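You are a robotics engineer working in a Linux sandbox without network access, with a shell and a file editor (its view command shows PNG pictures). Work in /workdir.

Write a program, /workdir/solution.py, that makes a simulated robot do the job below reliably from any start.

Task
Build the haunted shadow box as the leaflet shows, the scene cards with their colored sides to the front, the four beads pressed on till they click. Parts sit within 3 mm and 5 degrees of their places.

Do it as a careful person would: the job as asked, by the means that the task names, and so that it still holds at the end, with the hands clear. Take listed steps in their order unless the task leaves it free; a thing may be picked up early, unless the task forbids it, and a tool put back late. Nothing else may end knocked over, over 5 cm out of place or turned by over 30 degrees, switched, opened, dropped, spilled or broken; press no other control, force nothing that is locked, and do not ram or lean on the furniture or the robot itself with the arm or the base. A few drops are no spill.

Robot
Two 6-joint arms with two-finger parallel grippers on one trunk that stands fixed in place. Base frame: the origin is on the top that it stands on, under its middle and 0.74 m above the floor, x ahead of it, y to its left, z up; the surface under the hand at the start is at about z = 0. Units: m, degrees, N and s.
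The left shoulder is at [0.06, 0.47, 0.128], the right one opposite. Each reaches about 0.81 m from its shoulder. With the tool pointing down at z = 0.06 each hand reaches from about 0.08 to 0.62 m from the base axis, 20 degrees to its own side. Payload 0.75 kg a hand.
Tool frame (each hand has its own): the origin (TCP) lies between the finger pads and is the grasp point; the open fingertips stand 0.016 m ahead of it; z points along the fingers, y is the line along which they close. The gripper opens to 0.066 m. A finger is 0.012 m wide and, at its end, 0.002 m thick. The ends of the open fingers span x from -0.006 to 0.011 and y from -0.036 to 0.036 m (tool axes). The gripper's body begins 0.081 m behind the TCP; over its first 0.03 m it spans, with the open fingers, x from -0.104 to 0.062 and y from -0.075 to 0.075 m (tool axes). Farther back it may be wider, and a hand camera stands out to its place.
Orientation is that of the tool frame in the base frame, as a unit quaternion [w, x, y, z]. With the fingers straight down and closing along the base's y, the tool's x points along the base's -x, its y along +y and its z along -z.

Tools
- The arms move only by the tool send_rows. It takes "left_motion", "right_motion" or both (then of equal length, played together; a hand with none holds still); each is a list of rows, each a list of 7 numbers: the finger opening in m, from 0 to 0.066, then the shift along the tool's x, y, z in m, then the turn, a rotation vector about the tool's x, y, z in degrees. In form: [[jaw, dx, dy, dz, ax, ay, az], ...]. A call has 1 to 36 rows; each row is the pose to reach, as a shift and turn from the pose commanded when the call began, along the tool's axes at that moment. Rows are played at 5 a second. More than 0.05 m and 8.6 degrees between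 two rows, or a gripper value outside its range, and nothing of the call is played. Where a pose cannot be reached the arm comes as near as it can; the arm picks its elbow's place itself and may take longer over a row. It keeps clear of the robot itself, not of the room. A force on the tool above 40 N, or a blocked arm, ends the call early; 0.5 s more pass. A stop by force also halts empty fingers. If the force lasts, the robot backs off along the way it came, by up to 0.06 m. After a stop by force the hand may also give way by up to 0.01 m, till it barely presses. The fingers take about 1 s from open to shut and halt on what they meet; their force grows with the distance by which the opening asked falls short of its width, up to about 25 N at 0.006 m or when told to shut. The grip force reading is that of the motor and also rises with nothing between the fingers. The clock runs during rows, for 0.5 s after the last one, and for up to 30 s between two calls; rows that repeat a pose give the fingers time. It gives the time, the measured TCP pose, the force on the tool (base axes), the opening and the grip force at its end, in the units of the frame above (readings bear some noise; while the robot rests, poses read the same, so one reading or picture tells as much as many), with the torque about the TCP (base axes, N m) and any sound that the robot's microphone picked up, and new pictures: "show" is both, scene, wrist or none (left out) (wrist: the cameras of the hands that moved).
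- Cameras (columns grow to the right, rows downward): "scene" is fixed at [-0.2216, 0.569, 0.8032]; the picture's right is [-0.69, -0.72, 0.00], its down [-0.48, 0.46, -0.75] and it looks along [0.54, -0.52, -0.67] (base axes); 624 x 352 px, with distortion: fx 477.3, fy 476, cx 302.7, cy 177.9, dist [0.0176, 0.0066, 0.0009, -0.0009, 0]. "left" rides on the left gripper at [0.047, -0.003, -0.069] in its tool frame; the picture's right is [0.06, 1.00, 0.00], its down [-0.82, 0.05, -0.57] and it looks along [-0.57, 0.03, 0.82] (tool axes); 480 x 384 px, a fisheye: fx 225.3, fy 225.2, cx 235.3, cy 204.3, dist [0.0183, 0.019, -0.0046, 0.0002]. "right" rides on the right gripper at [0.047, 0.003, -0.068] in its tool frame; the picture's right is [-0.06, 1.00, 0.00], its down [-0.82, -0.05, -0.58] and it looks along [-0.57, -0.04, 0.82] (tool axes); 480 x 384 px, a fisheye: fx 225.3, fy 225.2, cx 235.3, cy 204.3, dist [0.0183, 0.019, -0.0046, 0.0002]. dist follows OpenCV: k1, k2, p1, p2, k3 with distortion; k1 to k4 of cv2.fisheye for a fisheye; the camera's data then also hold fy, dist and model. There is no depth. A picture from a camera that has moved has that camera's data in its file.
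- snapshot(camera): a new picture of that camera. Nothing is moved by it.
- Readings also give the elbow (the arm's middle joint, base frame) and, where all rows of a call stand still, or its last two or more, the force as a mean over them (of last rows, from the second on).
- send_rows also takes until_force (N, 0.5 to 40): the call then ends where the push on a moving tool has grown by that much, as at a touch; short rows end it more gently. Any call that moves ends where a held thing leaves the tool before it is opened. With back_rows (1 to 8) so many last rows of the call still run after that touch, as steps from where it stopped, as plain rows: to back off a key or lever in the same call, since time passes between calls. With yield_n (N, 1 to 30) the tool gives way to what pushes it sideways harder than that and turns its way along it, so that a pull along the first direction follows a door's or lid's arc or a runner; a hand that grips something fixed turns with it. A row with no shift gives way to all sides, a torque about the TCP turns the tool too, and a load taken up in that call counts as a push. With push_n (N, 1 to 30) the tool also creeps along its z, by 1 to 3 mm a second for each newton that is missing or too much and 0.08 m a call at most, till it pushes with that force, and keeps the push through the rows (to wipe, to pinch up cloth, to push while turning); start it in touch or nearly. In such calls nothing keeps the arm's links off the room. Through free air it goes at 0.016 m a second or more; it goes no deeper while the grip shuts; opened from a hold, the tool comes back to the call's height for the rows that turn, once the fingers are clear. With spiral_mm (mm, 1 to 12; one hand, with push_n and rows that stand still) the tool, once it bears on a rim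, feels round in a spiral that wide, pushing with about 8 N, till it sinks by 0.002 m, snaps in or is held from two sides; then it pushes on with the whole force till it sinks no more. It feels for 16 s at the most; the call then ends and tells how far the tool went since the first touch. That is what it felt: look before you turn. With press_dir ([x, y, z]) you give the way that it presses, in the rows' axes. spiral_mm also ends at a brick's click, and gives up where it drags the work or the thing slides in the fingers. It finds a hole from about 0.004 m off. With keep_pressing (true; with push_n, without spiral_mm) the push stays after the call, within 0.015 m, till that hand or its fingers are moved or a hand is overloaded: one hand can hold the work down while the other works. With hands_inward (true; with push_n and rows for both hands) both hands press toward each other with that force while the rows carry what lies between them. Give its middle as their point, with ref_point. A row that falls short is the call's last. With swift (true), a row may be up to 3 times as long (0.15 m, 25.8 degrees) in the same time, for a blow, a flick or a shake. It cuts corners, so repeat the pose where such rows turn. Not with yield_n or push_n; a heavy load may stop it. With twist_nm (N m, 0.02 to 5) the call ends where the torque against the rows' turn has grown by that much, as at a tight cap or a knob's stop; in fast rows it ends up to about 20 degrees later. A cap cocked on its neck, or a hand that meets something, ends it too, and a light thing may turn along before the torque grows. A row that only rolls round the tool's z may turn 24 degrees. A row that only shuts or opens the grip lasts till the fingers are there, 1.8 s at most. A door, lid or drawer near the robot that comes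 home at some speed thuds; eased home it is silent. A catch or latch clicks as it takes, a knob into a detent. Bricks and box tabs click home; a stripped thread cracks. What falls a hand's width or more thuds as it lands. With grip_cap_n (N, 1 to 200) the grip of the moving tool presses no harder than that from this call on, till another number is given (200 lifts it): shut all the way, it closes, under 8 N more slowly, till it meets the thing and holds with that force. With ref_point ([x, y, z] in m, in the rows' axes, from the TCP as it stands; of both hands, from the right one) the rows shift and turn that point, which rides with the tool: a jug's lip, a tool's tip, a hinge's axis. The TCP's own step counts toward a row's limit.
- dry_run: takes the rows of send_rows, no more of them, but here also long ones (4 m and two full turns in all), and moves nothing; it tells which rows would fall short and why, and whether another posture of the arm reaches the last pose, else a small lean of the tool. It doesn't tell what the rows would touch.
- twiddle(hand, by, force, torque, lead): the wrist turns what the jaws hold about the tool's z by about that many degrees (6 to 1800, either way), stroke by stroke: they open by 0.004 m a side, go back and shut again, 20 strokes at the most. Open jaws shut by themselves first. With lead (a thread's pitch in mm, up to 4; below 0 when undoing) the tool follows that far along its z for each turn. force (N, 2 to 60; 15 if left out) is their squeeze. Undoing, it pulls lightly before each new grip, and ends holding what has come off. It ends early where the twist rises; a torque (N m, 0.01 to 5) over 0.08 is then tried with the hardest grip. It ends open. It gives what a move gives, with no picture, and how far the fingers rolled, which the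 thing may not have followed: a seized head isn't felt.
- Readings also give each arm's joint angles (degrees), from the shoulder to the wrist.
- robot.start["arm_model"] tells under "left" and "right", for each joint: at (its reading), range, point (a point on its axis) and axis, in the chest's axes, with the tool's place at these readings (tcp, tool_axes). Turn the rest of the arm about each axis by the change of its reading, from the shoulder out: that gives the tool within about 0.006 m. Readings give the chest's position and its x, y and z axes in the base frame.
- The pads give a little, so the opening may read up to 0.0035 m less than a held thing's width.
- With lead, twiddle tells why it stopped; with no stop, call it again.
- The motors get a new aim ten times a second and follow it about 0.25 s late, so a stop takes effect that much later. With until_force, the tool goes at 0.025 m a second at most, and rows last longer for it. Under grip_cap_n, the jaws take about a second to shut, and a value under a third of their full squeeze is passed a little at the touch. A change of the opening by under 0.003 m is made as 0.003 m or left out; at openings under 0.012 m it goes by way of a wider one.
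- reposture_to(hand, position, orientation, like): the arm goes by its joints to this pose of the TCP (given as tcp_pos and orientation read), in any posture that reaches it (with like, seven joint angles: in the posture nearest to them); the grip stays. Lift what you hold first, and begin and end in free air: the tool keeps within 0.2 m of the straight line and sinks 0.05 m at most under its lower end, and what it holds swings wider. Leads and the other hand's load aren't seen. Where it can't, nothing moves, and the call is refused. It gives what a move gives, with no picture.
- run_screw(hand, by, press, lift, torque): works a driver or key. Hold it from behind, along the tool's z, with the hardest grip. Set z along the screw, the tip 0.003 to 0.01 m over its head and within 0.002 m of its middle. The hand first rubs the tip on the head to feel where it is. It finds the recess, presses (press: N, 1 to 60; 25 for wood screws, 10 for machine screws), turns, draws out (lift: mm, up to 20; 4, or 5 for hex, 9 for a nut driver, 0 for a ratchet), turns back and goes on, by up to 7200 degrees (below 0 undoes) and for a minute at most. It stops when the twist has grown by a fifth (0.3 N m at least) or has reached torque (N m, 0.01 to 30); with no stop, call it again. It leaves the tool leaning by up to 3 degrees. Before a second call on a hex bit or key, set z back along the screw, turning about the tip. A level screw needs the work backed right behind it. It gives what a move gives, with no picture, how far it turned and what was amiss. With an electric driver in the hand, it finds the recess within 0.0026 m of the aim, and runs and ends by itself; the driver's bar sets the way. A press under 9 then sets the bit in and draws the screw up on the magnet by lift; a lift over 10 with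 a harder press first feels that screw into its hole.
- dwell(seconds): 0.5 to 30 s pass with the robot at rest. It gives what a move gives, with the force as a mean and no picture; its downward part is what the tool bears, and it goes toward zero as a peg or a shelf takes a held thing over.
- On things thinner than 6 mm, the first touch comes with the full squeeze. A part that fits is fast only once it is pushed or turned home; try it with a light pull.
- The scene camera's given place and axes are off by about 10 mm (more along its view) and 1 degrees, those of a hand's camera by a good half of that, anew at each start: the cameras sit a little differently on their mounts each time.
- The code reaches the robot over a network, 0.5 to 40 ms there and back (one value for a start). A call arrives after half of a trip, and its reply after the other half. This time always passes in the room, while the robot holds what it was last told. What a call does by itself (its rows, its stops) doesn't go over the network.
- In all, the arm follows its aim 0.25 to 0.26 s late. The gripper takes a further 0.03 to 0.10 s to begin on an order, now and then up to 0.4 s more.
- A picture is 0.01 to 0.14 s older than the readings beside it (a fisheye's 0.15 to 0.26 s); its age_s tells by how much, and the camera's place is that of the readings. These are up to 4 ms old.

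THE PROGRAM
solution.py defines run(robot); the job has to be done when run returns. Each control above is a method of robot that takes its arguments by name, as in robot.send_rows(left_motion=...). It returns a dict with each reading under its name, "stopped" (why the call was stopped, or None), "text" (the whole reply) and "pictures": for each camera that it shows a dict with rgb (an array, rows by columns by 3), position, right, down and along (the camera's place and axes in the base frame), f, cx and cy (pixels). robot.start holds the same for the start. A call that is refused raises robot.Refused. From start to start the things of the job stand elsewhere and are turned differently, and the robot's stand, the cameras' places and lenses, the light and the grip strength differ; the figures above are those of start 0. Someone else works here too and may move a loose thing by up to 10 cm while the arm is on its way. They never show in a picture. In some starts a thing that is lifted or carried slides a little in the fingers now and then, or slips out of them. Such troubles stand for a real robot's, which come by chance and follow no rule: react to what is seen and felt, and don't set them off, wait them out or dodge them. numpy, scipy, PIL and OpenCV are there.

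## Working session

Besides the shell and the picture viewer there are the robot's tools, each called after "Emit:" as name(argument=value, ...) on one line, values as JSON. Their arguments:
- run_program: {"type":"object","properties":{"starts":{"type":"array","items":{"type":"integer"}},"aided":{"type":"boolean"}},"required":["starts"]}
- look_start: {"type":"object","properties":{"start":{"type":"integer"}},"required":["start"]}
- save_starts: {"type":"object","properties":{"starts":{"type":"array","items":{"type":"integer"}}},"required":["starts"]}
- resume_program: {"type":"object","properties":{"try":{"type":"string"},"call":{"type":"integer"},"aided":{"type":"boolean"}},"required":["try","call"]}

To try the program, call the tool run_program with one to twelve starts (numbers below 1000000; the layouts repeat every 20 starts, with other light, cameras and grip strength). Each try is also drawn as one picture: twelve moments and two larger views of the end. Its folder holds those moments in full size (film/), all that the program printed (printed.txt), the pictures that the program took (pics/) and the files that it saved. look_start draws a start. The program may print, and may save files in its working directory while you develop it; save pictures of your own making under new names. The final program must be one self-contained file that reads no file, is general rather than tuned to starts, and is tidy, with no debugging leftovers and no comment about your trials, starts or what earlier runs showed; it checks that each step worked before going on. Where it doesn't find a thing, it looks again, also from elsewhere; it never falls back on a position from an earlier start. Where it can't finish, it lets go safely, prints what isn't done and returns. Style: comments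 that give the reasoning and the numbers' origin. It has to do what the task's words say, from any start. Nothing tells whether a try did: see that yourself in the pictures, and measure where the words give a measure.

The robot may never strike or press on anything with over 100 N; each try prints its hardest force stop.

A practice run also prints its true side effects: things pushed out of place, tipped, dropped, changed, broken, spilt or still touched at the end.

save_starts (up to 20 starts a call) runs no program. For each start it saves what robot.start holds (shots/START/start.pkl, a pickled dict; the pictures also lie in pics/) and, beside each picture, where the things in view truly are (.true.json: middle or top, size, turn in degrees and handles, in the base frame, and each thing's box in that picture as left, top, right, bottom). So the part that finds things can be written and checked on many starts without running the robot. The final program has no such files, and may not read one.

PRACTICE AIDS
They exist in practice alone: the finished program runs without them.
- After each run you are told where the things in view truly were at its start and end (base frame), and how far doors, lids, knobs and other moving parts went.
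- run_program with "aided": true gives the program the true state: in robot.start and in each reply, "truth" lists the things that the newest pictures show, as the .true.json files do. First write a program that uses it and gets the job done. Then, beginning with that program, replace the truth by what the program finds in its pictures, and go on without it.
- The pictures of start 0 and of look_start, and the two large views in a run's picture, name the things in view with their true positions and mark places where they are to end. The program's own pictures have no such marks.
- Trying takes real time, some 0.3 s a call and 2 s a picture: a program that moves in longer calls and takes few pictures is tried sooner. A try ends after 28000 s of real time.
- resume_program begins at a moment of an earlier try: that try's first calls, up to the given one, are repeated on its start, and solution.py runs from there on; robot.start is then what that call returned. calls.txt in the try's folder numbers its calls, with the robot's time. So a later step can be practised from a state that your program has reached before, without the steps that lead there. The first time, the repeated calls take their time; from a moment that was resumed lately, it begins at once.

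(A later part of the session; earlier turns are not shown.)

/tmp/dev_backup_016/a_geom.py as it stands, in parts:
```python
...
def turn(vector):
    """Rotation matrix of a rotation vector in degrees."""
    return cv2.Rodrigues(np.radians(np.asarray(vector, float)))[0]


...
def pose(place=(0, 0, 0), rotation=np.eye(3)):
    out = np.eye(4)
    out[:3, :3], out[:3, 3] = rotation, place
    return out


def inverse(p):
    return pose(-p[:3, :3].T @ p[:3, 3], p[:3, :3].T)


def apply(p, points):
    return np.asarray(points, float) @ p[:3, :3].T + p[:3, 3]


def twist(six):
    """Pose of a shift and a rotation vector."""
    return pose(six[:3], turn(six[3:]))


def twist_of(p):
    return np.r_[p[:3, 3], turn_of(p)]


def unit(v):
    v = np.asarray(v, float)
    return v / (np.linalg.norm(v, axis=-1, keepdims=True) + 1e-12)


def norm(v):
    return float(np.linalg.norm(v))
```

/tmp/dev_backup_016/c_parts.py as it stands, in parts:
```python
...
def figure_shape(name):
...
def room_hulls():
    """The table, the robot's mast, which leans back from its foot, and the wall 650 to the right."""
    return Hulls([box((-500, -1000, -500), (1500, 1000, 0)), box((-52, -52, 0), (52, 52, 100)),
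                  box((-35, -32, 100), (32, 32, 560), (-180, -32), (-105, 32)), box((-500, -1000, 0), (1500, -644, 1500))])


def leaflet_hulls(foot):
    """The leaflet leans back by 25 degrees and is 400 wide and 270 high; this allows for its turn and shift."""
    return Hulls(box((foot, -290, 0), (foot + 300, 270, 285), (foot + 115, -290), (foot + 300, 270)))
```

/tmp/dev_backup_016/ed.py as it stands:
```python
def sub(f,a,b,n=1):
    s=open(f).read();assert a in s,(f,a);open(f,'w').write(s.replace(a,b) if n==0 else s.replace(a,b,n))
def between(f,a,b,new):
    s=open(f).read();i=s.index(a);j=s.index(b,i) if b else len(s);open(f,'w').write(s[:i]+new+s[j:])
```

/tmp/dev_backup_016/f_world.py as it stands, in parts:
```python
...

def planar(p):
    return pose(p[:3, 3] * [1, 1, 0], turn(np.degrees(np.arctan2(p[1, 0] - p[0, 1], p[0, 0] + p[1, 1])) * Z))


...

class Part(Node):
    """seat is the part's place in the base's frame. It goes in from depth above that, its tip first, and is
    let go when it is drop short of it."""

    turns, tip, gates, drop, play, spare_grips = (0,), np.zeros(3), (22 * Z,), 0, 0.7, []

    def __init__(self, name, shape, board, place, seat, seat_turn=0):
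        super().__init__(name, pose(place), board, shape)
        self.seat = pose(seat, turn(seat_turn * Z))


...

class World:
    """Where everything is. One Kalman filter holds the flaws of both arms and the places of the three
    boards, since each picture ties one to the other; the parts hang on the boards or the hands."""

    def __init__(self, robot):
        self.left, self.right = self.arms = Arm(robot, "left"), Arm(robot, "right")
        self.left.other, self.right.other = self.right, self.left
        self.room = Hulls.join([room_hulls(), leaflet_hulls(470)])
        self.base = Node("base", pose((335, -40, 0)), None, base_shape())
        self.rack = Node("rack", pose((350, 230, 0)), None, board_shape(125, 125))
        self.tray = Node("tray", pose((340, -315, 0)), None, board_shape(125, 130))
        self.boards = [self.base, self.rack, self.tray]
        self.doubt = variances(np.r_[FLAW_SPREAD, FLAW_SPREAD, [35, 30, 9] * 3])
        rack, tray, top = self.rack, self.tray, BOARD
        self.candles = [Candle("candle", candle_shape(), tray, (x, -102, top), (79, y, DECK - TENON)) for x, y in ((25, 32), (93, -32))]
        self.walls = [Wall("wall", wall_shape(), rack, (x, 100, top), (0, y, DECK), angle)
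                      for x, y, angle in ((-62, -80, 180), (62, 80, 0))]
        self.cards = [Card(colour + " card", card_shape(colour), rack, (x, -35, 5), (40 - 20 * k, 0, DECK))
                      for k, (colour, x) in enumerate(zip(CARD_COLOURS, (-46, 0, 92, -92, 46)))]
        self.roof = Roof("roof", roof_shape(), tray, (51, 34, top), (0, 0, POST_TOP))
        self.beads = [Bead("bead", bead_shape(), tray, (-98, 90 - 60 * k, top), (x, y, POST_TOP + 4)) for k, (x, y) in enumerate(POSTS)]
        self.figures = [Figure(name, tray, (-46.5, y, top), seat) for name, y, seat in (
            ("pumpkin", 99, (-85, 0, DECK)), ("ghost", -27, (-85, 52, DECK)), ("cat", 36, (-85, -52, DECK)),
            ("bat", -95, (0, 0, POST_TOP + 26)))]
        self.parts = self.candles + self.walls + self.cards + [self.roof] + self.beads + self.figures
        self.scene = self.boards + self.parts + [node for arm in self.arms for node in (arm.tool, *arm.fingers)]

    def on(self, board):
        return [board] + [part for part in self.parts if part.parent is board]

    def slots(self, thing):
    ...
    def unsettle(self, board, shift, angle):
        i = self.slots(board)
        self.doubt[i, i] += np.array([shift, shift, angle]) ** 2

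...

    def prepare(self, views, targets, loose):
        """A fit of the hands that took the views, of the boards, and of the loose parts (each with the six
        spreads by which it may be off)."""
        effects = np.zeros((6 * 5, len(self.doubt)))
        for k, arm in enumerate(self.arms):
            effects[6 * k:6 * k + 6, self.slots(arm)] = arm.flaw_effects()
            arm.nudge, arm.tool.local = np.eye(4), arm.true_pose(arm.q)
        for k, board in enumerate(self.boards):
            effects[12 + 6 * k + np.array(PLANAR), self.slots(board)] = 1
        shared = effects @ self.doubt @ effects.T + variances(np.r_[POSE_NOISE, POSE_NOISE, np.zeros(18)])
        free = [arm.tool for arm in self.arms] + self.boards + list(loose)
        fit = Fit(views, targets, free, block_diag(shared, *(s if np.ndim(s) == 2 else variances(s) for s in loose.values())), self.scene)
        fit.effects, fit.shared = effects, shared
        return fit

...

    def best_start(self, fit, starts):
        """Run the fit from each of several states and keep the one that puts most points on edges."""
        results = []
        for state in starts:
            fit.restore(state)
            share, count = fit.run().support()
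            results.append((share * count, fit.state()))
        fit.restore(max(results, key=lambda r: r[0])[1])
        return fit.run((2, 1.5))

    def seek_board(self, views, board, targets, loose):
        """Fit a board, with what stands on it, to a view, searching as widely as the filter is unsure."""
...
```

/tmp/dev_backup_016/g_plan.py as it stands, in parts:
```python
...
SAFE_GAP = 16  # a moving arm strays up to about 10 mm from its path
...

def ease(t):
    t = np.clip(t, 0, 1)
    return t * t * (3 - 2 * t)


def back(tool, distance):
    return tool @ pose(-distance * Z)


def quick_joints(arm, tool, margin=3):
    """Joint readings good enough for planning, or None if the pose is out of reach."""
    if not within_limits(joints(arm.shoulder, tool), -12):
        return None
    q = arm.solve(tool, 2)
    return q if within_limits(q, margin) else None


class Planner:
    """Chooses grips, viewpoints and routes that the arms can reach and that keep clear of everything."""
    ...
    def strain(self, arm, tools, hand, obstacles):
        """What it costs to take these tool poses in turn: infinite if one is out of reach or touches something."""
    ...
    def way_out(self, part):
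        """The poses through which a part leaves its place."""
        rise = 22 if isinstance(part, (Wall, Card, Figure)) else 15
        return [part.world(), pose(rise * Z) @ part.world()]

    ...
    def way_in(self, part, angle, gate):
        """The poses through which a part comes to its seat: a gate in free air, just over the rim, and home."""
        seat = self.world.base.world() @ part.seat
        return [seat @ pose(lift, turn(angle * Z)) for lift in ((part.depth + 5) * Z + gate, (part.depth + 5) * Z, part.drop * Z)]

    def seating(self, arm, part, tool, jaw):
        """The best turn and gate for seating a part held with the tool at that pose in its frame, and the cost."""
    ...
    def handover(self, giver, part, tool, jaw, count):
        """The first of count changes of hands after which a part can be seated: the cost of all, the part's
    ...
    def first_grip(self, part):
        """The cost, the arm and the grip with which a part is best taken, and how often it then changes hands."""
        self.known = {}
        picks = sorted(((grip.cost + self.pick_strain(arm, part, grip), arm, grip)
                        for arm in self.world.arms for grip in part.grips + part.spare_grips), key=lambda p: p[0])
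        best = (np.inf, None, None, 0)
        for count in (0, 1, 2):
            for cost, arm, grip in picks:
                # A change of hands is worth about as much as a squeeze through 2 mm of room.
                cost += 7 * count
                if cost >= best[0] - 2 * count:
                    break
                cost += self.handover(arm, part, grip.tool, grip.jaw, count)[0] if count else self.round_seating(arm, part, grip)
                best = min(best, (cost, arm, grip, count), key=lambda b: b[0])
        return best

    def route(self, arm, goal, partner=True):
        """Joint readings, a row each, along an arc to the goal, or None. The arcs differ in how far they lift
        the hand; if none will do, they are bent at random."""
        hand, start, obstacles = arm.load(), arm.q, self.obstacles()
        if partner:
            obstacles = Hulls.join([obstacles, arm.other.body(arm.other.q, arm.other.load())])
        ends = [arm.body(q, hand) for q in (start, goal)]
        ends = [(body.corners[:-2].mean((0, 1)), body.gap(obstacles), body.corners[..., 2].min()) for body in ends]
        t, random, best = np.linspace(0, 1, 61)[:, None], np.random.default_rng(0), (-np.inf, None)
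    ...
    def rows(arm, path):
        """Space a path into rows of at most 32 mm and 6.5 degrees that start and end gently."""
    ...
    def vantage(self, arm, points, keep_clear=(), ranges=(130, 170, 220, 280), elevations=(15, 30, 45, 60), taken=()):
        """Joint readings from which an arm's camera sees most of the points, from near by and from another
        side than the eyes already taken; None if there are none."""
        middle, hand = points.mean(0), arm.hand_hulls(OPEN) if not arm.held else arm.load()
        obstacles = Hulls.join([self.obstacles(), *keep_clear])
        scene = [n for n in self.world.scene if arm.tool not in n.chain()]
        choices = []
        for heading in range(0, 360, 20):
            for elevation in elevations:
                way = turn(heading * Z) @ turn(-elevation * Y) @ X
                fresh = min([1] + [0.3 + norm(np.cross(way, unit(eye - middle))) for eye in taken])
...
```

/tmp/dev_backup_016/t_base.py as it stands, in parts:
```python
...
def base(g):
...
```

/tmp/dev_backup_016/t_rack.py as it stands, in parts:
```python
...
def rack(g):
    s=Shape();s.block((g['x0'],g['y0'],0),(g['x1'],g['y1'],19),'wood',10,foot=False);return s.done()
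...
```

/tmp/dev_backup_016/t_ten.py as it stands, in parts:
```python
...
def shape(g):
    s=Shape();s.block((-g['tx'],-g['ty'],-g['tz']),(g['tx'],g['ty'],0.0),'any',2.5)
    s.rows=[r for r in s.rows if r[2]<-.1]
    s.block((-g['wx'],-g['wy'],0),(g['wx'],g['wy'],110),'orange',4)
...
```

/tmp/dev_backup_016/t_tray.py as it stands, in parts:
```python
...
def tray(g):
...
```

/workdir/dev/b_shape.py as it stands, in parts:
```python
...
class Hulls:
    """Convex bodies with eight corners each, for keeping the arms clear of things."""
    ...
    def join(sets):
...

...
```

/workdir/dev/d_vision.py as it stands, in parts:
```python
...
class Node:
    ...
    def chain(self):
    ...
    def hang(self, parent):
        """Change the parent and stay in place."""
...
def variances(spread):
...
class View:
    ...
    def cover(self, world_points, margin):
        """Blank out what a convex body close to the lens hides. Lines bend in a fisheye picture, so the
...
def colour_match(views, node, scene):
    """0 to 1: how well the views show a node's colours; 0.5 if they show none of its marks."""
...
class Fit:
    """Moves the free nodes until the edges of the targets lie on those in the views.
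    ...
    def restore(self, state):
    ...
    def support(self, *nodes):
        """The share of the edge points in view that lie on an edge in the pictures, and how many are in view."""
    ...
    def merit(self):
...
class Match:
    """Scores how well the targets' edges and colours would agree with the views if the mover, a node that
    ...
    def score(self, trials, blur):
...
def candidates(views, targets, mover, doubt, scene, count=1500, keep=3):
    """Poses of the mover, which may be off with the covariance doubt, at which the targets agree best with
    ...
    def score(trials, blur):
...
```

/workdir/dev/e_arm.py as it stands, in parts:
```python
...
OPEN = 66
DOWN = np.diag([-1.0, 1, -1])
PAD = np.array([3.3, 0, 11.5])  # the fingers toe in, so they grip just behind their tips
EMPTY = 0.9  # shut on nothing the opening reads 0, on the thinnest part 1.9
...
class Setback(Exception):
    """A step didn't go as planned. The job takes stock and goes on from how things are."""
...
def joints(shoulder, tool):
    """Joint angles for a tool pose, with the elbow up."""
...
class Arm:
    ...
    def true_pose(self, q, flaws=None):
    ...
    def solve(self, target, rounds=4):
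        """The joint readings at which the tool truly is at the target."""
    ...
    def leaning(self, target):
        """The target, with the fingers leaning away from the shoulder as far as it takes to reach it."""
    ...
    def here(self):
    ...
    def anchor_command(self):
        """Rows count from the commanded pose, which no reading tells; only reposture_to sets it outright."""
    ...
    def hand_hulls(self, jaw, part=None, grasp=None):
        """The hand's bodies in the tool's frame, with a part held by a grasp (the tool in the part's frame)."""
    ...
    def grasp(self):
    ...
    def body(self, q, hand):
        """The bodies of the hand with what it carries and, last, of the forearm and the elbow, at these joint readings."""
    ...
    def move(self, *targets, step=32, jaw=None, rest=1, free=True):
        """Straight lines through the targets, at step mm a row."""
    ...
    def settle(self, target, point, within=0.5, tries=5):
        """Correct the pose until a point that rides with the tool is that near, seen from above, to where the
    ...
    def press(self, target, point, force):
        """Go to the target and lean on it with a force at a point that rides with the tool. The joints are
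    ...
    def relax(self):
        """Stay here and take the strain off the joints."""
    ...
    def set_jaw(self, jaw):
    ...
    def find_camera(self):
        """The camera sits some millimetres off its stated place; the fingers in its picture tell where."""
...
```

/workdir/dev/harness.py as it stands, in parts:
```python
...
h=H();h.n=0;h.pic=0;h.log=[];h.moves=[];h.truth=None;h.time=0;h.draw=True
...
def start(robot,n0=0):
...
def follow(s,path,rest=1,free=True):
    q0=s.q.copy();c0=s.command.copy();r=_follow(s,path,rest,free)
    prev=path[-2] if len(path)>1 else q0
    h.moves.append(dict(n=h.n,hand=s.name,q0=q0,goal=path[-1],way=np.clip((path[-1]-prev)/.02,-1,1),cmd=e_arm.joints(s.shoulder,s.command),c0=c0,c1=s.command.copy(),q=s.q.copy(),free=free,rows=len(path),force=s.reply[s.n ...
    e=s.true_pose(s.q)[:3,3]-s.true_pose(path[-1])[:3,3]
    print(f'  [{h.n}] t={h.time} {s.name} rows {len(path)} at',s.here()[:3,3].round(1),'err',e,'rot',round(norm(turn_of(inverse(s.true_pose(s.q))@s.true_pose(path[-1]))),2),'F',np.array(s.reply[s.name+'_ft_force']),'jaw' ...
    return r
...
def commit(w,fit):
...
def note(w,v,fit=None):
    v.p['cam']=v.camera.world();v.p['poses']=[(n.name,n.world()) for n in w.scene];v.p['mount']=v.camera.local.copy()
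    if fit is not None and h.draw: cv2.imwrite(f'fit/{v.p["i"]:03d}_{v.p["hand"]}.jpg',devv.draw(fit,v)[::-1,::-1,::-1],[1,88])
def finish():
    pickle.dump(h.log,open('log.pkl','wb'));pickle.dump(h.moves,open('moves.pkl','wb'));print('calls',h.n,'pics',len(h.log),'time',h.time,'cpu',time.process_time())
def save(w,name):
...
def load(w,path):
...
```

```bash
cd /workdir/dev && python3 - <<'E'
from ed import *
between('f_world.py','class Part(Node):','class World:','''def spread_in_world(node, spread):
    """A covariance in a node's own axes, from spreads along and about the world's axes."""
    axes = np.kron(np.eye(2), node.world()[:3, :3])
    return axes.T @ variances(spread) @ axes


class Part(Node):
    """seat is the part's place in the base's frame. It goes in from depth above that, its tip first, with
    play to each side, and is let go when it is drop short of it. The way there leads through a gate.
    turns are those about z that leave it alike, rests the ways that it can lie, and the crown is where a
    fingertip can push it down."""

    turns, tip, gates, drop, play, crown, spare_grips = (0,), np.zeros(3), (22 * Z,), 0, 0.7, None, []
    rests = (90 * Y, -90 * Y)

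    def __init__(self, name, shape, board, place, seat, seat_turn=0):
        super().__init__(name, pose(place), board, shape)
        self.seat = pose(seat, turn(seat_turn * Z))
        self.doubt, self.lost, self.clicked = variances(IN_PLACE), False, False


class Candle(Part):
    depth, drop, play, turns, gates, rests = TENON, 5, 1, range(0, 360, 10), (12 * Z,), (0 * X, 90 * X)
    grips = grips([(0, 0, 20)], range(0, 360, 20), (-30, -24, -18, -12, -6, 0, 6, 12, 18, 24, 30), 36, slack=10)


class Wall(Part):
    # It comes in sideways between its posts, which leave 5 mm at each end.
    depth, tip, gates, crown = TENON, -TENON * Z, (-30 * Y + 6 * Z, 30 * Y + 6 * Z), np.array([0, 3, WALL_HEIGHT])
    rests = (90 * X, -90 * X)
    grips = grips([(x, 0, 88) for x in (-30, -10, 10, 30)], (0, 180), range(-60, 61, 15), 14, lambda p: (p[0] / 40) ** 2)


class Card(Part):
    # The fingers stay above the card behind; the grooves guide the last few millimetres.
    depth, drop, play, crown = WALL_HEIGHT, 11, 2, CARD_HEIGHT * Z
    grips = grips([(0, y, 97) for y in range(-45, 46, 15)], (-90, 90), range(-50, 51, 10), 3, lambda p: (p[1] / 45) ** 2, slack=11)


class Roof(Part):
    depth, play, crown, rests = PIN_TOP - POST_TOP, 1.5, np.array([0, -21, 26]), (0 * X,)
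    grips = grips([(0, y, 15) for y in (-10, 0)], (-90, 90), range(-45, 46, 9), 20, lambda p: (p[1] / 15) ** 2)


class Bead(Part):
    # Until it is pressed on, it rests 1.2 mm high.
    depth, drop, play, turns, crown = PIN_TOP - POST_TOP - 4, 2, 1, range(0, 360, 20), 18 * Z
    rests = (0 * X, 90 * X, 180 * X)
    grips = grips([(0, 0, 10)], turns, (-50, -40, -28, -15, 0, 15, 28, 40, 50), 15.6)


class Figure(Part):
    depth, tip = TENON, -TENON * Z

    def __init__(self, name, *more):
        super().__init__(name, figure_shape(name), *more)
        outline = np.array(FIGURES[name][1])
        wide, height = outline[np.argmax(outline[:, 0] * (outline[:, 1] > 12))]
        self.grips = grips([(0, 0, 14)], (-90, 90), range(-45, 46, 15), 4)
        if name == "cat":
            wide, height = 9.6, 30
        # Under the roof's edge there is no room for a finger behind a figure: those are held by their edges.
        self.grips += grips([(0, 0, height)], (0, 180), range(-56, 57, 8), 2 * wide, lambda p: 2, slack=10)
        self.spare_grips = grips([(0, 0, -7)], (-90, 90), range(120, 241, 20), 4)


''')
sub('f_world.py','''

def planar(p):''','''# How far a part may be from where it is thought to be: in its place, and in the fingers (tool axes).
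IN_PLACE = np.array([1.0, 1.0, 0.2, 0.5, 1.0, 0.7])
IN_HAND = np.array([1.2, 0.25, 1.2, 1.2, 2.0, 0.7])


def planar(p):''')
sub('f_world.py','''        return [board] + [part for part in self.parts if part.parent is board]
''','''        return [board] + [part for part in self.parts if part.parent is board and not part.lost]

    @property
    def scene(self):
        hands = [node for arm in self.arms for node in (arm.tool, *arm.fingers)]
        return self.boards + [part for part in self.parts if not part.lost] + hands
''')
sub('f_world.py','''        self.scene = self.boards + self.parts + [node for arm in self.arms for node in (arm.tool, *arm.fingers)]
''','')
sub('f_world.py','''    def prepare(self, views, targets, loose):
        """A fit of the hands that took the views, of the boards, and of the loose parts (each with the six
        spreads by which it may be off)."""''','''    def prepare(self, views, targets, loose=None, doubt=np.zeros((0, 0))):
        """A fit of the hands, the boards and perhaps a loose node, which may be off with the covariance doubt."""''')
sub('f_world.py','''        free = [arm.tool for arm in self.arms] + self.boards + list(loose)
        fit = Fit(views, targets, free, block_diag(shared, *(s if np.ndim(s) == 2 else variances(s) for s in loose.values())), self.scene)
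''','''        free = [arm.tool for arm in self.arms] + self.boards + ([loose] if loose else [])
        fit = Fit(views, targets, free, block_diag(shared, doubt), self.scene)
''')
between('f_world.py','    def best_start(',None,'''    def seek_board(self, views, board, targets):
        """Fit a board, with what stands on it, to the views, searching as widely as the filter is unsure."""
        fit, view = self.prepare(views, targets), views[0]
        tool = view.arm.tool
        # The board's seeming error, in its own axes, is its own less the hand's.
        relative = inverse(board.local) @ tool.local
        seeming, i, k = np.zeros((6, 30)), 6 * fit.free.index(tool), 6 * fit.free.index(board)
        seeming[:, k:k + 6] = np.eye(6)
        seeming[:, i:i + 6] = -np.array([twist_of(relative @ twist(step) @ inverse(relative)) for step in 0.01 * np.eye(6)]).T / 0.01
        doubt = seeming @ fit.shared @ seeming.T
        size = np.sqrt(np.trace(doubt[:3, :3]))
        if size < 1.5:
            return fit.run()
        own_share, results = (fit.shared @ seeming.T @ np.linalg.inv(doubt))[k:k + 6], []
        for found in candidates([view], targets, board, doubt, self.scene, count=8000 if size > 20 else 1500, keep=5):
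            board.local = planar(board.local @ twist(own_share @ twist_of(inverse(board.local) @ found)))
            tool.local = board.local @ inverse(found) @ tool.local
            results.append((fit.run().merit(), fit.state()))
            fit.restore(fit.prior)
        fit.restore(max(results, key=lambda r: r[0])[1])
        return fit.run((2, 1.5))

    def find_board(self, views, board, targets):
        """The fit, if the views show the board where it was, or nudged, or moved; else None."""
        saved = self.doubt.copy()
        for shift, angle, needed in ((0, 0, 0), (4, 2, 50), (50, 12, 100)):
            self.unsettle(board, shift, angle)
            fit = self.seek_board(views, board, targets)
            # One of the things on it may have been taken away.
            share, count = max(fit.support(board, *(t for t in targets if t is not gone)) for gone in targets)
            if share > 0.62 and count > max(needed, 25) or count <= 25 and not needed:
                return fit
            fit.restore(fit.prior)
        self.doubt = saved

    def refind(self, views, part, node, doubt, wider):
        """Search round where a part is thought to be, and move the node that it hangs on (or itself) if the
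        views bear out another pose clearly better. True then."""
        before = node.local

        def refine(local, covariance):
            node.local = local
            fit = Fit(views, [part], [node], covariance, self.scene).run()
            return fit.merit(), fit.support()[0], node.local

        best = stay = refine(before, doubt)
        for covariance in wider:
            node.local = before
            found = candidates(views, [part], node, covariance, self.scene, count=2500, keep=4)
            best = max([best] + [refine(local, covariance / 16 + doubt) for local in found], key=lambda r: r[0])
            if best[1] > 0.6:
                break
        moved = best[0] > 1.25 * stay[0] + 2 and best[1] > 0.55
        node.local = best[2] if moved else before
        return moved

    def look(self, views, board=None, part=None, wider=()):
        """Bring the filter up to date with what the views show of a board (without one: of all, where they are
        thought to be) and of a part. Returns the fit, or None if the board isn't where the views could show it."""
        targets = [node for b in ([board] if board else self.boards) for node in self.on(b) if node is not part]
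        fit = self.find_board(views, board, targets) if board else self.prepare(views, targets).run()
        if fit and part:
            node = part.parent if any(arm.held is part for arm in self.arms) else part
            moved, state = self.refind(views, part, node, part.doubt, wider), fit.state()
            fit.restore(fit.prior)
            fit = self.prepare(views, targets + [part], node, part.doubt + (wider[0] / 16 if moved else 0))
            fit.restore(state)
            fit.run()
        if fit:
            self.commit(fit)
        return fit

    def under(self, places, part):
        """The height of what a part at these places (x, y) would lie on, and which board that is on."""
        heights, boards = np.zeros(len(places)), np.full(len(places), None)
        for node in self.boards + [self.roof]:
            if node is not part and node in self.scene and node.chain()[-1] in self.boards:
                world, half = node.world(), node.shape.hulls.corners[0].max(0)
                over = (np.abs((places - world[:2, 3]) @ world[:2, :2]) < half[:2]).all(1)
                heights[over], boards[over] = world[2, 3] + half[2], node.chain()[-1]
        return heights, boards

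    def search(self, views, part, middle, reach):
        """Try a lost part in each way that it can rest, all over a patch of the table and the boards. If the
        views bear one out, the part is put there. True then."""
        for view in views:
            view.maps = {}
            for other in self.parts:
                corners = apply(other.world(), other.shape.hulls.corners)
                if not other.lost and other.shape.paint[0] == part.shape.paint[0] and apply(inverse(view.camera.world()), corners)[..., 2].min() > 10:
                    for hull in corners:
                        view.cover(hull, 1)
        corners, saved = part.shape.hulls.corners.reshape(-1, 3), (part.parent, part.local)
        large = np.ptp(corners, axis=0).max() > 100
        steps = np.arange(-reach, reach, 6 if large else 3)
        places = np.array(np.meshgrid(steps, steps)).reshape(2, -1).T
        places = middle[:2] + places[np.linalg.norm(places, axis=1) < reach]
        places = np.c_[places, self.under(places, part)[0]]
        centre, part.parent, trials = places.mean(0), None, []
        for rest in part.rests:
            for yaw in [0] if len(part.turns) > 1 and abs(turn(rest)[2, 2]) > 0.9 else range(0, 360, 8 if large else 15):
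                rotation = turn(yaw * Z) @ turn(rest)
                turned = corners @ rotation.T
                foot = np.r_[turned.mean(0)[:2], turned[:, 2].min()]
                part.local = pose(centre - foot, rotation)
                scores = Match(views, [part], part, [part]).score(np.c_[(places - centre) @ rotation, 0 * places], 5.0 if large else 3.0)
                for _ in range(3):
                    k = scores.argmax()
                    trials.append((scores[k], pose(places[k] - foot, rotation)))
                    scores[np.linalg.norm(places - places[k], axis=1) < 15] = -9
        scene, results = self.scene + [part], []
        for _, local in sorted(trials, key=lambda t: -t[0])[:10]:
            # It may lie flat, or lean on something.
            for spread, trust in (((3, 3, 0.2, 0.3, 0.3, 5), 1), ((4, 4, 5, 7, 7, 6), 0.8)):
                part.local = local
                doubt = spread_in_world(part, spread)
                part.local = candidates(views, [part], part, doubt, scene, count=500, keep=1)[0]
                share, count = Fit(views, [part], [part], doubt, scene).run().support()
                colour = colour_match(views, part, scene)
                if share > 0.55 and colour > 0.3 and count > 12:
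                    results.append((trust * share * colour ** 0.5 * count ** 0.25, part.local, doubt))
        part.parent, part.local = saved
        if results:
            _, part.local, part.doubt = max(results, key=lambda r: r[0])
            part.parent = None
            part.hang(self.under(apply(part.local, corners.mean(0))[None, :2], part)[1][0])
        return bool(results)
''')
sub('g_plan.py','''        self.known = {}
        picks =''','''        self.known = {}
        picks =''')
sub('g_plan.py','''                # A change of hands is worth about as much as a squeeze through 2 mm of room.
                cost += 7 * count
''','''                cost += CHANGE_COST * count
''')
sub('g_plan.py','''

def ease(t):''','''CHANGE_COST = 7  # a change of hands is as unwelcome as a squeeze through 2 mm of room


def ease(t):''')
sub('g_plan.py','''    def route(self, arm, goal, partner=True):''','''    def next_hand(self, arm):
        """None if the held part is best seated as it is held; else its pose and the other hand's grip for a change."""
        self.known, part, tool = {}, arm.held, arm.grasp()
        best = (self.seating(arm, part, tool, arm.grip.jaw)[0] if tool[2, 2] < 0 else np.inf, None)
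        for count in (1, 2):
            if best[0] > (CHANGE_COST + 2) * count:
                cost, at, grip = self.handover(arm, part, tool, arm.grip.jaw, count)
                best = min(best, (cost + CHANGE_COST * count, (at, grip)), key=lambda b: b[0])
        if best[0] == np.inf:
            raise Setback(f"the {part.name} cannot be seated as it is held")
        return best[1]

    def pusher(self, part, usual):
        """The arm, its pose in the part's frame and the point of its shut fingertips (in the tool's frame) with
        which a part is best pushed down: as upright as can be."""
        obstacles, hand, best = self.obstacles(part), usual.hand_hulls(0), (np.inf,)
        for arm in self.world.arms:
            for heading in range(0, 360, 15):
                for lean in (0, 8, 16, 24, 32, 40, -8, -16, -24, -32, -40):
                    rotation = turn(heading * Z) @ turn(-lean * Y) @ DOWN
                    point = np.array([PAD[0] - 4 * np.sign(np.round(rotation[2, 0], 3)), 0, FINGER[0, 2]])
                    tool = pose(part.crown - rotation @ point, rotation)
                    cost = (lean / 15) ** 2 + (arm is not usual)
                    if cost < best[0]:
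                        cost += self.strain(arm, [pose(h * Z) @ part.world() @ tool for h in (-3, 25)], hand, obstacles)
                        cost += np.abs(joints(arm.shoulder, part.world() @ tool) - arm.q).max() / 200
                        best = min(best, (cost, arm, tool, point), key=lambda b: b[0])
        if best[0] == np.inf:
            raise Setback(f"no fingertip gets at the {part.name}")
        return best[1:]

    def route(self, arm, goal, partner=True):''')
sub('g_plan.py','''        """Joint readings from which an arm's camera sees most of the points, from near by and from another
        side than the eyes already taken; None if there are none."""''','''        """Joint readings from which an arm's camera sees most of the points, from near by and from another
        side than the eyes already taken; None if there are none."""''')
E
cat > h_job.py <<'E'
from g_plan import *

# How far a part may have slid in the fingers (tool axes): a little, or a lot.
SLIDES = [variances([5, 0.3, 5, 1.5, 7, 1.5]), variances([9, 0.3, 9, 2, 35, 2])]


class Job:
    def __init__(self, robot):
        self.world = World(robot)
        self.plan = Planner(self.world)
        self.eyes, self.watch = [], None

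    # ---- Moving about

    def travel(self, arm, goal, jaw=None, wary=False):
        """Go to joint readings by a free route. A wary arm looks whether the base still stands where it stood
        before it dips below the pins near it."""
        if jaw is not None:
            arm.jaw = jaw
        if arm.adrift:
            arm.anchor_command()
        path = self.plan.route(arm, goal)
        if path is None and self.plan.route(arm, goal, partner=False) is not None:
            self.park(arm.other)
            path = self.plan.route(arm, goal)
        if path is None:
            raise Setback(f"there is no free route for the {arm.name} arm")
        arm.nudge, path = np.eye(4), np.vstack([arm.q, path])
        if wary:
            zone, hand = Hulls(box((-205, -200, 0), (205, 200, PIN_TOP + 5))).moved(self.world.base.local), arm.load()
            entry = next((k for k, q in enumerate(path) if arm.body(q, hand).gap(zone) < 0), 0)
            if entry > 2:
                self.go_along(arm, np.vstack([arm.q, self.plan.rows(arm, path[:entry])]))
                self.look([arm], self.world.base)
                path = np.vstack([arm.q, self.plan.rows(arm, path[entry - 1:])])
        self.go_along(arm, path)

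    @staticmethod
    def go_along(arm, path):
        try:
            arm.follow(path[1:])
        except Setback:
            reached = np.abs(path - arm.q).max(1).argmin()
            arm.retreat = [arm.true_pose(q) for q in path[max(reached - 3, 0):max(reached, 1)][::-1]]
            raise

    def park(self, arm):
        goal = np.array([-20 * arm.side, -14, 95, 0, 90, np.clip(arm.q[5], -90, 90)])
        if np.abs(goal - arm.q)[:5].max() > 5:
            self.travel(arm, goal)

    def make_room(self, arm, qs, hand):
        """Park the other arm if it is in the way of these postures."""
        other = arm.other.body(arm.other.q, arm.other.load())
        if min(arm.body(q, hand).gap(other) for q in qs) < SAFE_GAP:
            self.park(arm.other)

    @staticmethod
    def withdraw(arm):
        poses, arm.retreat = arm.retreat, []
        if poses:
            arm.move(*poses, step=9, free=False)

    # ---- Looking

    def survey(self):
        """Find the three boards. The different turns of the hands bring out the arms' flaws."""
        w, seen = self.world, []
        for arm in w.arms:
            arm.anchor_command()
            arm.find_camera()
        for arm, place, heading, lean, boards in (
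                (w.left, (340, 230, 270), 0, 10, [w.rack]), (w.right, (330, -300, 260), 0, 5, [w.tray]),
                (w.right, (330, -300, 190), 60, 0, [w.tray]), (w.right, (320, -120, 230), 70, 10, [w.base]),
                (w.left, (320, 200, 220), -80, 0, [w.rack]), (w.left, (320, 30, 240), -40, 25, [w.base]),
                (w.left, (250, 130, 210), -120, 0, [w.base, w.rack]), (w.right, (250, -200, 200), -40, 0, [w.base, w.tray])):
            outward = turn(lean * unit(np.cross(place - arm.shoulder, Z)))
            goal = arm.solve(arm.leaning(pose(place, outward @ turn(heading * Z) @ DOWN)))
            self.make_room(arm, [goal], arm.hand_hulls(OPEN))
            self.travel(arm, goal, OPEN)
            views = w.views(arm)
            seen += [board for board in boards if w.look(views, board)]
        for board in w.boards:
            if board not in seen:
                self.find_board(board)
        w.room = Hulls.join([room_hulls(), leaflet_hulls(min(w.rack.local[0, 3] + 155, w.tray.local[0, 3] + 170))])

    def overlook(self, point, eyes):
        """A free hand's view of a place from high up, from another side than before."""
        free = [arm for arm in self.world.arms if not arm.held]
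        for arm in sorted(free, key=lambda a: norm(a.shoulder - point)):
            points = point + np.array([(x, y, 0) for x in (-60, 0, 60) for y in (-60, 0, 60)])
            self.park(arm.other)
            goal = self.plan.vantage(arm, points, ranges=(320,), elevations=(55, 70, 85), taken=eyes)
            if goal is not None:
                self.travel(arm, goal, OPEN)
                eyes.append(arm.camera.world()[:3, 3])
                return self.world.views(arm)
        return []

    def find_board(self, board):
        eyes, middle = [], board.local[:3, 3] + DECK * Z
        for aside in (0 * X, 0 * X, 70 * Y, -70 * Y, -70 * X):
            views = self.overlook(middle + aside, eyes)
            fit = views and self.world.look(views, board)
            if fit and fit.support()[1] > 100:
                return
        raise Setback(f"the {board.name} cannot be found")

    def look(self, viewers, board=None, part=None, wider=()):
        """Look at a board and a part. If the board has moved, the plans that rest on it are off."""
        before = board and board.local
        fit = self.world.look(self.world.views(*viewers), board, part, wider)
        if fit is None:
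            self.recover()
            self.find_board(board)
        if fit is None or board and norm(twist_of(inverse(before) @ board.local) * [1, 1, 1, 2, 2, 2]) > 7:
            raise Setback(f"the {board.name} has moved")
        return fit

    def shown(self, fit, part):
        return fit.support(part)[0] > 0.5 and colour_match(fit.views, part, self.world.scene) > 0.2

    def find(self, part):
        """Search for a part from above, first round where it was last, and make sure of it from near by."""
        w, eyes, last = self.world, [], apply(part.world(), part.shape.at.mean(0)) * [1, 1, 0] + BOARD * Z
        for aside in (0 * X, 0 * X, -130 * X, 150 * Y, -150 * Y, 0 * X):
            views = self.overlook(last + aside, eyes)
            if views and w.look(views) and w.search(views, part, last + aside, 140):
                part.lost, arm = False, views[0].arm
                goal = self.plan.vantage(arm, apply(part.world(), part.shape.at[::len(part.shape.at) // 20]), taken=eyes[-1:])
                if goal is not None:
                    self.travel(arm, goal)
                if self.shown(self.look([arm], None, part, [4 * part.doubt]), part):
                    return
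                part.lost = True
        raise Setback(f"the {part.name} cannot be found")

    def check_hold(self, arm, viewers, board):
        """See how the part sits in the fingers. True if it has slid."""
        part, before = arm.held, arm.pinch.local
        part.doubt = part.doubt + variances(IN_HAND / 3)
        fit = self.look(viewers, board, part, SLIDES)
        if arm.opening < EMPTY or not self.shown(fit, part):
            raise Setback(f"the {part.name} is not seen in the fingers")
        part.doubt = fit.covariance[-6:, -6:]
        return norm(twist_of(inverse(before) @ arm.pinch.local)) > 4

    # ---- Taking parts

    def close_on(self, arm, part, grip):
        """From in front of a part, go in and shut the fingers on it."""
        tool = part.world() @ grip.tool
        arm.retreat = [arm.here()]
        arm.move(back(tool, 25), step=12, jaw=grip.jaw, rest=2)
        arm.settle(back(tool, 25), PAD, within=1.0)
        arm.move(tool, step=7)
        arm.settle(tool, PAD, within=0.9, tries=3)
        arm.set_jaw(0)
        print("grip", part.name, arm.opening, grip.width, arm.reply[arm.name + "_gripper_force"])
        # The pads give, so the opening reads up to 2 mm less than the part's width.
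        if not -3 < arm.opening - grip.width < 1.5 or arm.opening < EMPTY:
            arm.set_jaw(grip.jaw)
            raise Setback(f"the fingers missed the {part.name}")
        # The fingers centre the part and turn it square to their pads.
        slide = twist_of(inverse(pose(PAD)) @ inverse(arm.here()) @ tool @ pose(PAD)) * [1, 0, 1, 0.5, 1, 0]
        arm.pinch.local = pose(PAD) @ twist(slide)
        part.parent, part.local, part.doubt = arm.pinch, inverse(grip.tool @ pose(PAD)), variances(IN_HAND)
        arm.held, arm.grip, arm.retreat = part, grip, []

    def stand_off(self, arm, tool):
        """Joint readings in front of a grip from which the open hand sees the part."""
        obstacles, hand = self.plan.obstacles(), arm.hand_hulls(OPEN)
        for distance in (60, 75, 90, 110):
            q = quick_joints(arm, back(tool, distance), 0)
            if q is not None and arm.body(q, hand).gap(obstacles) > 12:
                return q
        return arm.solve(back(tool, 60))

    def pick(self, part):
        _, arm, grip, _ = self.plan.first_grip(part)
        if grip is None:
            raise Setback(f"there is no way to take the {part.name}")
        tool = part.world() @ grip.tool
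        goal = self.stand_off(arm, tool)
        self.make_room(arm, [goal, arm.solve(tool)], arm.hand_hulls(OPEN))
        self.travel(arm, goal, OPEN)
        before = part.local
        if not self.shown(self.look([arm], part.parent, part, [9 * part.doubt]), part):
            part.local, part.lost = before, True
            raise Setback(f"the {part.name} is not where it was")
        way = self.plan.way_out(part)
        self.close_on(arm, part, grip)
        arm.move(way[1] @ inverse(way[0]) @ arm.here(), step=5, free=False)

    def hand_over(self, giver, at, grip):
        taker, part = giver.other, giver.held
        goal = giver.solve(at @ giver.grasp())
        self.make_room(giver, [goal], giver.load())
        self.travel(giver, goal)
        self.travel(taker, taker.solve(back(part.world() @ grip.tool, 70)), OPEN)
        if self.check_hold(giver, [taker, giver], None):
            raise Setback(f"the {part.name} has slid in the fingers")
        self.close_on(taker, part, grip)
        giver.held, giver.retreat = None, [back(giver.here(), 50)]
        giver.set_jaw(min(giver.grip.jaw + 6, OPEN))
        self.withdraw(giver)

    # ---- Seating parts

    def offset(self, part, angle=0):
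        """Where the part's tip is from where it belongs, and how the part is turned, in the seat's axes."""
        seat = self.world.base.world() @ part.seat @ pose(part.tip, turn(angle * Z))
        return twist_of(inverse(seat) @ part.world() @ pose(part.tip))

    def misfit(self, part):
        """How far the part is off its seat sideways and upward, and how far it is turned."""
        offset = min((self.offset(part, angle) for angle in part.turns), key=lambda o: abs(o[5]))
        return norm(offset[:2]), offset[2], norm(offset[3:5 if len(part.turns) > 1 else 6])

    def aim(self, arm, angle, shift, tilt=(0, 0, 0)):
        """The tool's pose that puts the held part's tip at a shift from where it belongs."""
        part = arm.held
        seat = self.world.base.world() @ part.seat @ pose(rotation=turn(angle * Z))
        return seat @ pose(part.tip + shift, turn(tilt)) @ pose(-part.tip) @ arm.grasp()

    def bring(self, arm):
        """Carry the held part to just over its seat, with the other hand's camera watching."""
        w, part, watcher = self.world, arm.held, arm.other
        _, angle, gate = self.plan.seating(arm, part, arm.grasp(), arm.grip.jaw)
        way = lambda k: self.plan.way_in(part, angle, gate)[k] @ arm.grasp()
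        qs = [arm.solve(way(k)) for k in range(3)] + [arm.solve(back(way(2), 45))]
        bodies = [arm.body(q, arm.load()) for q in qs]
        saved, arm.tool.local = arm.here(), way(1)
        low = part.shape.at[part.shape.at[:, 2] < part.tip[2] + 14]
        low = apply(part.world(), part.tip + (low - part.tip) * 1.1 - 3 * Z)[::max(1, len(low) // 30)]
        goal = self.plan.vantage(watcher, low, bodies, taken=self.eyes)
        arm.tool.local = saved
        self.make_room(arm, qs, arm.load())
        self.travel(arm, qs[0], wary=True)
        viewers = [arm]
        if goal is not None:
            self.travel(watcher, goal, OPEN, wary=True)
            viewers = [watcher, arm]
            self.eyes.append(watcher.camera.world()[:3, 3])
        if self.check_hold(arm, viewers, w.base):
            self.eyes = self.eyes[:-1]
            raise Setback(f"the {part.name} has slid in the fingers")
        arm.settle(way(0), apply(inverse(arm.grasp()), part.tip), within=1.2, tries=3)
        arm.retreat = [way(1), way(0)]
        arm.move(way(1), step=5)
        return angle, viewers

    def tap_in(self, arm, angle, viewers):
        """Lower the part past its rim. The arm scatters by about as much as a tenon has play, and a part that
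        bears on the rim doesn't slide, so it is lifted and tried anew, on a spiral of places."""
        part = arm.held
        for k in range(12):
            if k % 4 == 0 and (k or part.play < 1):
                arm.move(self.aim(arm, angle, (part.depth + 5) * Z), step=3, free=False)
                self.check_hold(arm, viewers, self.world.base)
            aside = 0.4 * np.sqrt(k) * turn(137.5 * k * Z) @ Y
            aim = lambda sunk, tilt=(0, 0, 0): self.aim(arm, angle, aside + (part.depth - sunk) * Z, tilt)
            sunk = lambda: part.depth - self.offset(part, angle)[2]
            arm.move(aim(-3), step=3, free=False)
            arm.settle(aim(-3), apply(inverse(arm.grasp()), part.tip), within=0.6 * part.play, tries=3)
            print("hover", self.offset(part, angle))
            arm.move(aim(4.5), step=2, free=False)
            print("probe", self.offset(part, angle))
            if 1 < sunk() < 3.2:
                # It has caught where the taper ends; rocking frees it.
                arm.move(aim(4.5, (1.5, 1, 0.7)), aim(5, (-1.5, -1, -0.7)), aim(5.5), step=3, free=False)
                print("rocked", self.offset(part, angle))
            if sunk() >= 3.2:
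                return
        raise Setback(f"the {part.name} does not go in")

    def seat(self, arm):
        w, part = self.world, arm.held
        angle, viewers = self.bring(arm)
        snaps = arm.snaps
        self.tap_in(arm, angle, viewers)
        # A part that catches turns in the fingers unfelt, so a long way down is begun with a look.
        for height in [part.depth - 10] * (part.depth - part.drop > 30) + [part.drop - 1] * 2:
            arm.move(self.aim(arm, angle, height * Z), step=5, free=False)
            self.check_hold(arm, viewers, w.base)
            aside, high, turned = self.misfit(part)
            print("seen", self.offset(part, angle))
            if aside > 2 + part.play or high > part.depth - 3.5 or turned > 5:
                raise Setback(f"the {part.name} has caught on the way in")
            if high < part.drop + 2.5:
                break
        arm.relax()
        arm.retreat = [back(arm.here(), 45)]
        arm.set_jaw(arm.grip.jaw)
        arm.held, part.parent, part.local, part.clicked = None, w.base, part.seat @ pose(rotation=turn(angle * Z)), arm.snaps > snaps
        self.withdraw(arm)
        self.check_seat(part, viewers)

    def check_seat(self, part, viewers):
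        """Look at a part that has been let go, from elsewhere if these hands see too little of it."""
        part.doubt, eyes = variances([0.7, 0.7, 1.5, 1, 1, 1]), []
        wider = [variances([2, 2, 3 + part.drop / 2, 3, 3, 2])]
        for _ in range(3):
            before = part.local
            fit = self.look(viewers, self.world.base, part, wider)
            print("end", self.offset(part), fit.support(part), colour_match(fit.views, part, self.world.scene))
            if self.shown(fit, part) and fit.support(part)[1] >= 12:
                self.watch = viewers[-1]
                return
            part.local, arm = before, viewers[0]
            eyes.append(arm.camera.world()[:3, 3])
            goal = self.plan.vantage(arm, apply(part.world(), part.shape.at[part.shape.at[:, 2] > 10][::3]),
                                     [arm.other.body(arm.other.q, arm.other.load())], taken=eyes)
            if goal is not None:
                self.travel(arm, goal, OPEN)
        part.lost = True
        raise Setback(f"the {part.name} is not in its place")

    def push_home(self, part):
        """Push on a part with the shut fingertips: a bead, harder each time, until it clicks."""
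        arm, tool, point = self.plan.pusher(part, self.watch)
        over = lambda height: pose(height * Z) @ part.world() @ tool
        goal = arm.solve(over(25))
        self.make_room(arm, [goal], arm.hand_hulls(OPEN))
        self.travel(arm, goal, 0)
        arm.retreat, snaps = [over(25)], arm.snaps
        arm.move(over(5), step=7)
        arm.settle(over(5), point, within=0.8, tries=3)
        home = over(-self.misfit(part)[1])
        arm.move(home, step=3, free=False)
        for force in (16, 23, 30) if isinstance(part, Bead) else (6,):
            arm.press(home, point, -force * Z)
            print("press", force, twist_of(inverse(home @ pose(point)) @ arm.here() @ pose(point)), arm.reply[arm.name + "_ft_force"])
            part.clicked = arm.snaps > snaps
            if part.clicked:
                break
        self.withdraw(arm)
        part.local = part.seat.copy()
        if not part.clicked:
            arm.set_jaw(OPEN)
            self.check_seat(part, [arm])

    # ---- The job

    def recover(self):
        """After a setback: notice a part that has left the fingers, and get the hands into free air."""
        for arm in self.world.arms:
            if arm.held:
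                arm.set_jaw(0)
                if arm.opening < EMPTY:
                    part, arm.held = arm.held, None
                    part.hang(None)
                    part.local[2, 3], part.lost = 0, True
            self.withdraw(arm)

    def advance(self, part):
        """Do the next thing that a part needs. False if it needs nothing more."""
        arm = next((arm for arm in self.world.arms if arm.held is part), None)
        aside, high, turned = self.misfit(part)
        entered = part.parent is self.world.base and aside < 2.5 and turned < 4.5 and high < part.depth - 3
        if part.lost:
            self.find(part)
        elif arm:
            change = self.plan.next_hand(arm)
            self.hand_over(arm, *change) if change else self.seat(arm)
        elif not entered or high > 2.3 and part.crown is None:
            self.pick(part)
        elif high > 2.3 and not isinstance(part, Bead) or isinstance(part, Bead) and not part.clicked:
            self.push_home(part)
        else:
            part.local = part.seat.copy()
            return False
        return True

    def install(self, part):
        self.eyes, troubled = [], False
        for _ in range(16):
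            try:
                if troubled:
                    self.recover()
                troubled = False
                if not self.advance(part):
                    return
            except Setback as setback:
                print(f"{part.name}: {setback}")
                troubled = True
        raise Setback(f"the {part.name} could not be fitted")
E
cd ..; cat > solution.py <<'E'
import sys; sys.path.insert(0,'/workdir/dev')
import harness,traceback,pickle,os
from h_job import *
RESUME='/workdir/runs/013_start1/cp_10.pkl'
def run(robot):
    robot=harness.start(robot)
    try: job(robot)
    except Exception: traceback.print_exc(file=sys.stdout)
    harness.finish()
def job(robot):
    J=Job(robot);w=J.world
    if RESUME: harness.load(w,RESUME)
    else: J.survey()
    for k,part in enumerate(w.parts):
        if part.parent is w.base: continue
        harness.save(w,k);print('=====',part.name)
        J.install(part)
    for a in w.arms: J.park(a)
E
cd dev; python3 - <<'E'
from ed import *
sub('harness.py',"v.p['poses']=[(n.name,n.world()) for n in w.scene]","v.p['poses']=[(n.name,n.world()) for n in w.boards+w.parts+[n for a in w.arms for n in (a.tool,*a.fingers)]]")
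sub('harness.py',"    pickle.dump(h.log,open('log.pkl','wb'))","    pickle.dump(h.log,open('log.pkl','wb'))")
E
python3 -c "import h_job"; OMP_NUM_THREADS=1 python3 t_plan.py "[4]" "bead"
```

```text
start 4 [382. -24.  11.]
  bead         0   6.0 right pad[ 0.  0. 10.] z[ 3.2 -5.6 -7.7] x[-3.8  6.6 -6.4] 0.7s
  bead         0   3.2 right pad[ 0.  0. 10.] z[ 0.4 -2.5 -9.7] x[-1.7  9.5 -2.6] 0.6s
  bead         0   3.6 right pad[ 0.  0. 10.] z[-2.4 -0.9 -9.7] x[-9.1 -3.3  2.6] 0.6s
  bead         0   2.0 right pad[ 0.  0. 10.] z[  0.   0. -10.] x[-9.4 -3.4  0. ] 0.6s
```

Emit:
resume_program(try="013_start1", call=337)

```text
start 1: the program ran to its end; ended at 888 s after 233 calls; force stops 0; side effects: none; picture: runs/017_start1/film.png
truly, at the start (base frame, m): shadow box base middle [0.34, -0.028, 0.073], turned -97.0 degrees; grooved wall middle [0.24, 0.332, 0.067], turned -82.0 degrees; grooved wall middle [0.363, 0.349, 0.067], turned -82.0 degrees; white scene card middle [0.368, 0.213, 0.059], turned -82.0 degrees; green scene card middle [0.23, 0.194, 0.059], turned -82.0 degrees; black scene card middle [0.412, 0.22, 0.059], turned -82.0 degrees; purple scene card middle [0.321, 0.207, 0.059], turned -82.0 degrees; blue scene card middle [0.275, 0.2, 0.059], turned -82.0 degrees; battery candle middle [0.363, -0.426, 0.041], turned -82.0 degrees; battery candle middle [0.431, -0.416, 0.041], turned -82.0 degrees; shadow box roof middle [0.37, -0.288, 0.032], turned -82.0 degrees; ghost figure middle [0.282, -0.362, 0.032], turned -82.0 degrees; pumpkin figure middle [0.264, -0.237, 0.03], turned -82.0 degrees; cat figure middle [0.273, -0.299, 0.034], turned -82.0 degrees; bat figure middle [0.291, -0.429, 0.027], turned -82.0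 degrees; cap bead middle [0.215, -0.253, 0.028], turned 98.0 degrees
truly, at the end (base frame, m): shadow box base middle [0.34, -0.028, 0.073], turned -97.0 degrees; grooved wall middle [0.331, -0.107, 0.07], turned 83.0 degrees; grooved wall middle [0.35, 0.052, 0.07], turned -97.0 degrees; white scene card middle [0.3, -0.023, 0.076], turned -97.0 degrees; green scene card middle [0.32, -0.025, 0.076], turned -97.0 degrees; black scene card middle [0.341, -0.028, 0.076], turned -97.0 degrees; purple scene card middle [0.36, -0.03, 0.076], turned -97.0 degrees; blue scene card middle [0.38, -0.031, 0.076], turned -96.0 degrees; battery candle middle [0.414, -0.069, 0.03], turned 173.0 degrees; shadow box roof middle [0.34, -0.028, 0.146], turned -97.0 degrees; ghost figure middle [0.262, 0.034, 0.035], turned -96.0 degrees; pumpkin figure middle [0.256, -0.018, 0.033], turned -97.0 degrees; cat figure middle [0.25, -0.069, 0.037], turned -97.0 degrees; bat figure middle [0.34, -0.028, 0.166], turned -97.0 degrees; cap bead middle [0.409, 0.045, 0.146], turned -137.0 degrees; cap bead middle [0.391, -0.114, 0.146], turned -116.0 degrees
```

```bash
cd /workdir; grep -v "^  \[\|^      " runs/017_start1/dbg.txt | cut -c1-230 | tail -100
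```

```text
checkpoint 10 call 337
===== bead
grip bead 14.9 15.6 24.5
hover [-1.09  0.21  8.7   0.27  0.24 -0.15]
probe [-0.21 -0.7   4.87 -0.17 -0.01 -0.  ]
seen [-0.05 -0.96  1.15 -0.06 -0.11 -0.04]
end [  0.09   0.04   0.41   0.03   0.26 140.  ] (np.float64(0.6382978723404256), 47) 0.7022961311870151
[367] send_rows: None | left joints allow a turn about the tool's z of: [320.0, -20.0] heard: snap 
press 16 [-0.97  0.48 -1.69  0.05 -0.01  0.29] [1.9, -1.5, 20.8]
checkpoint 11 call 368
===== bead
grip bead 15.100000000000001 15.6 24.2
hover [ 0.23  0.15  9.55 -0.04 -0.35 -0.1 ]
probe [-1.18 -0.09  4.05 -0.12  0.04 -0.1 ]
seen [-0.55 -0.24  1.7  -0.07  0.12 -0.12]
end [  0.4   -0.     0.75   0.03   0.13 160.  ] (np.float64(0.6610169491525424), 59) 0.8036599424150255
[396] send_rows: None | right joints allow a turn about the tool's z of: [300.0, -40.0] heard: snap 
press 16 [ 0.42  0.37 -1.73  0.16  0.23  0.04] [-0.3, -1.0, 16.4]
checkpoint 12 call 397
===== bead
grip bead 14.6 15.6 23.9
hover [-0.24  0.32 12.51 -0.15  0.19  0.24]
probe [-0.3  -0.28  3.93  0.01 -0.01  0.04]
seen [-0.43 -0.27  1.24 -0.21  0.22 -0.06]
end [  -0.15    0.54    0.91   -0.33   -0.48 -140.  ] (np.float64(0.7073170731707317), 41) 0.8041035367382897
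[428] send_rows: None | left joints allow a turn about the tool's z of: [280.0, -60.0] heard: snap 
press 16 [-0.49 -0.1  -1.07  0.21 -0.01  0.01] [0.3, -0.1, 17.7]
checkpoint 13 call 429
===== bead
grip bead 15.100000000000001 15.6 24.0
hover [-0.08  0.3  10.94  0.25 -0.08  0.02]
probe [-0.11  0.07  4.94 -0.02  0.11  0.02]
seen [-0.22 -0.18  1.34 -0.34  0.28  0.01]
end [   0.44    0.15    0.74   -0.48   -0.11 -160.  ] (np.float64(0.8032786885245902), 61) 0.7832705444759793
[457] send_rows: None | right joints allow a turn about the tool's z of: [300.0, -40.0] heard: snap 
press 16 [-0.08  0.34 -1.65  0.09  0.09  0.14] [-0.6, -1.5, 18.1]
checkpoint 14 call 458
===== pumpkin
grip pumpkin 37.8 39.4 24.1
hover [ 0.38  0.11 17.5   0.29 -0.13 -0.32]
probe [-0.3  -0.63  8.84 -0.13  0.09 -0.05]
seen [-0.2  -0.08  0.58 -0.21  0.04  0.09]
end [-0.43 -0.19  0.44  0.15  0.04 -0.33] (np.float64(1.0), 76) 0.95507845053306
checkpoint 15 call 484
===== ghost
grip ghost 38.1 39.4 23.6
hover [-0.28 -1.09 15.69 -0.08  0.1  -0.13]
probe [ 0.16 -0.34  8.57  0.02 -0.03  0.02]
seen [ 0.15  0.18  0.19  0.23 -0.19 -0.02]
end [-0.15  0.23  0.02 -0.    0.32  0.34] (np.float64(0.9310344827586207), 58) 0.8789211341312954
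checkpoint 16 call 518
===== cat
grip cat 18.9 19.2 24.0
hover [-0.07 -0.15 17.67 -0.09 -0.04 -0.03]
probe [-0.33 -0.22  9.9  -0.14  0.06 -0.16]
seen [ 0.08  0.01  0.61 -0.32  0.02 -0.21]
end [-0.1  -0.2   1.41 -0.14  0.07 -0.07] (np.float64(0.8596491228070176), 57) 0.90863755771092
checkpoint 17 call 544
===== bat
grip bat 3.5 4 24.1
hover [ 0.21  0.27 18.7   0.25 -0.08 -0.23]
probe [-0.05 -0.09  9.26 -0.01 -0.02 -0.02]
seen [ 0.1  -0.    0.17  0.04  0.03  0.12]
end [ 0.55 -0.05  0.01  0.17 -0.88  0.38] (np.float64(0.9041095890410958), 73) 0.8458043081419808
calls 570 pics 67 time 887.7 cpu 26.715941144
```

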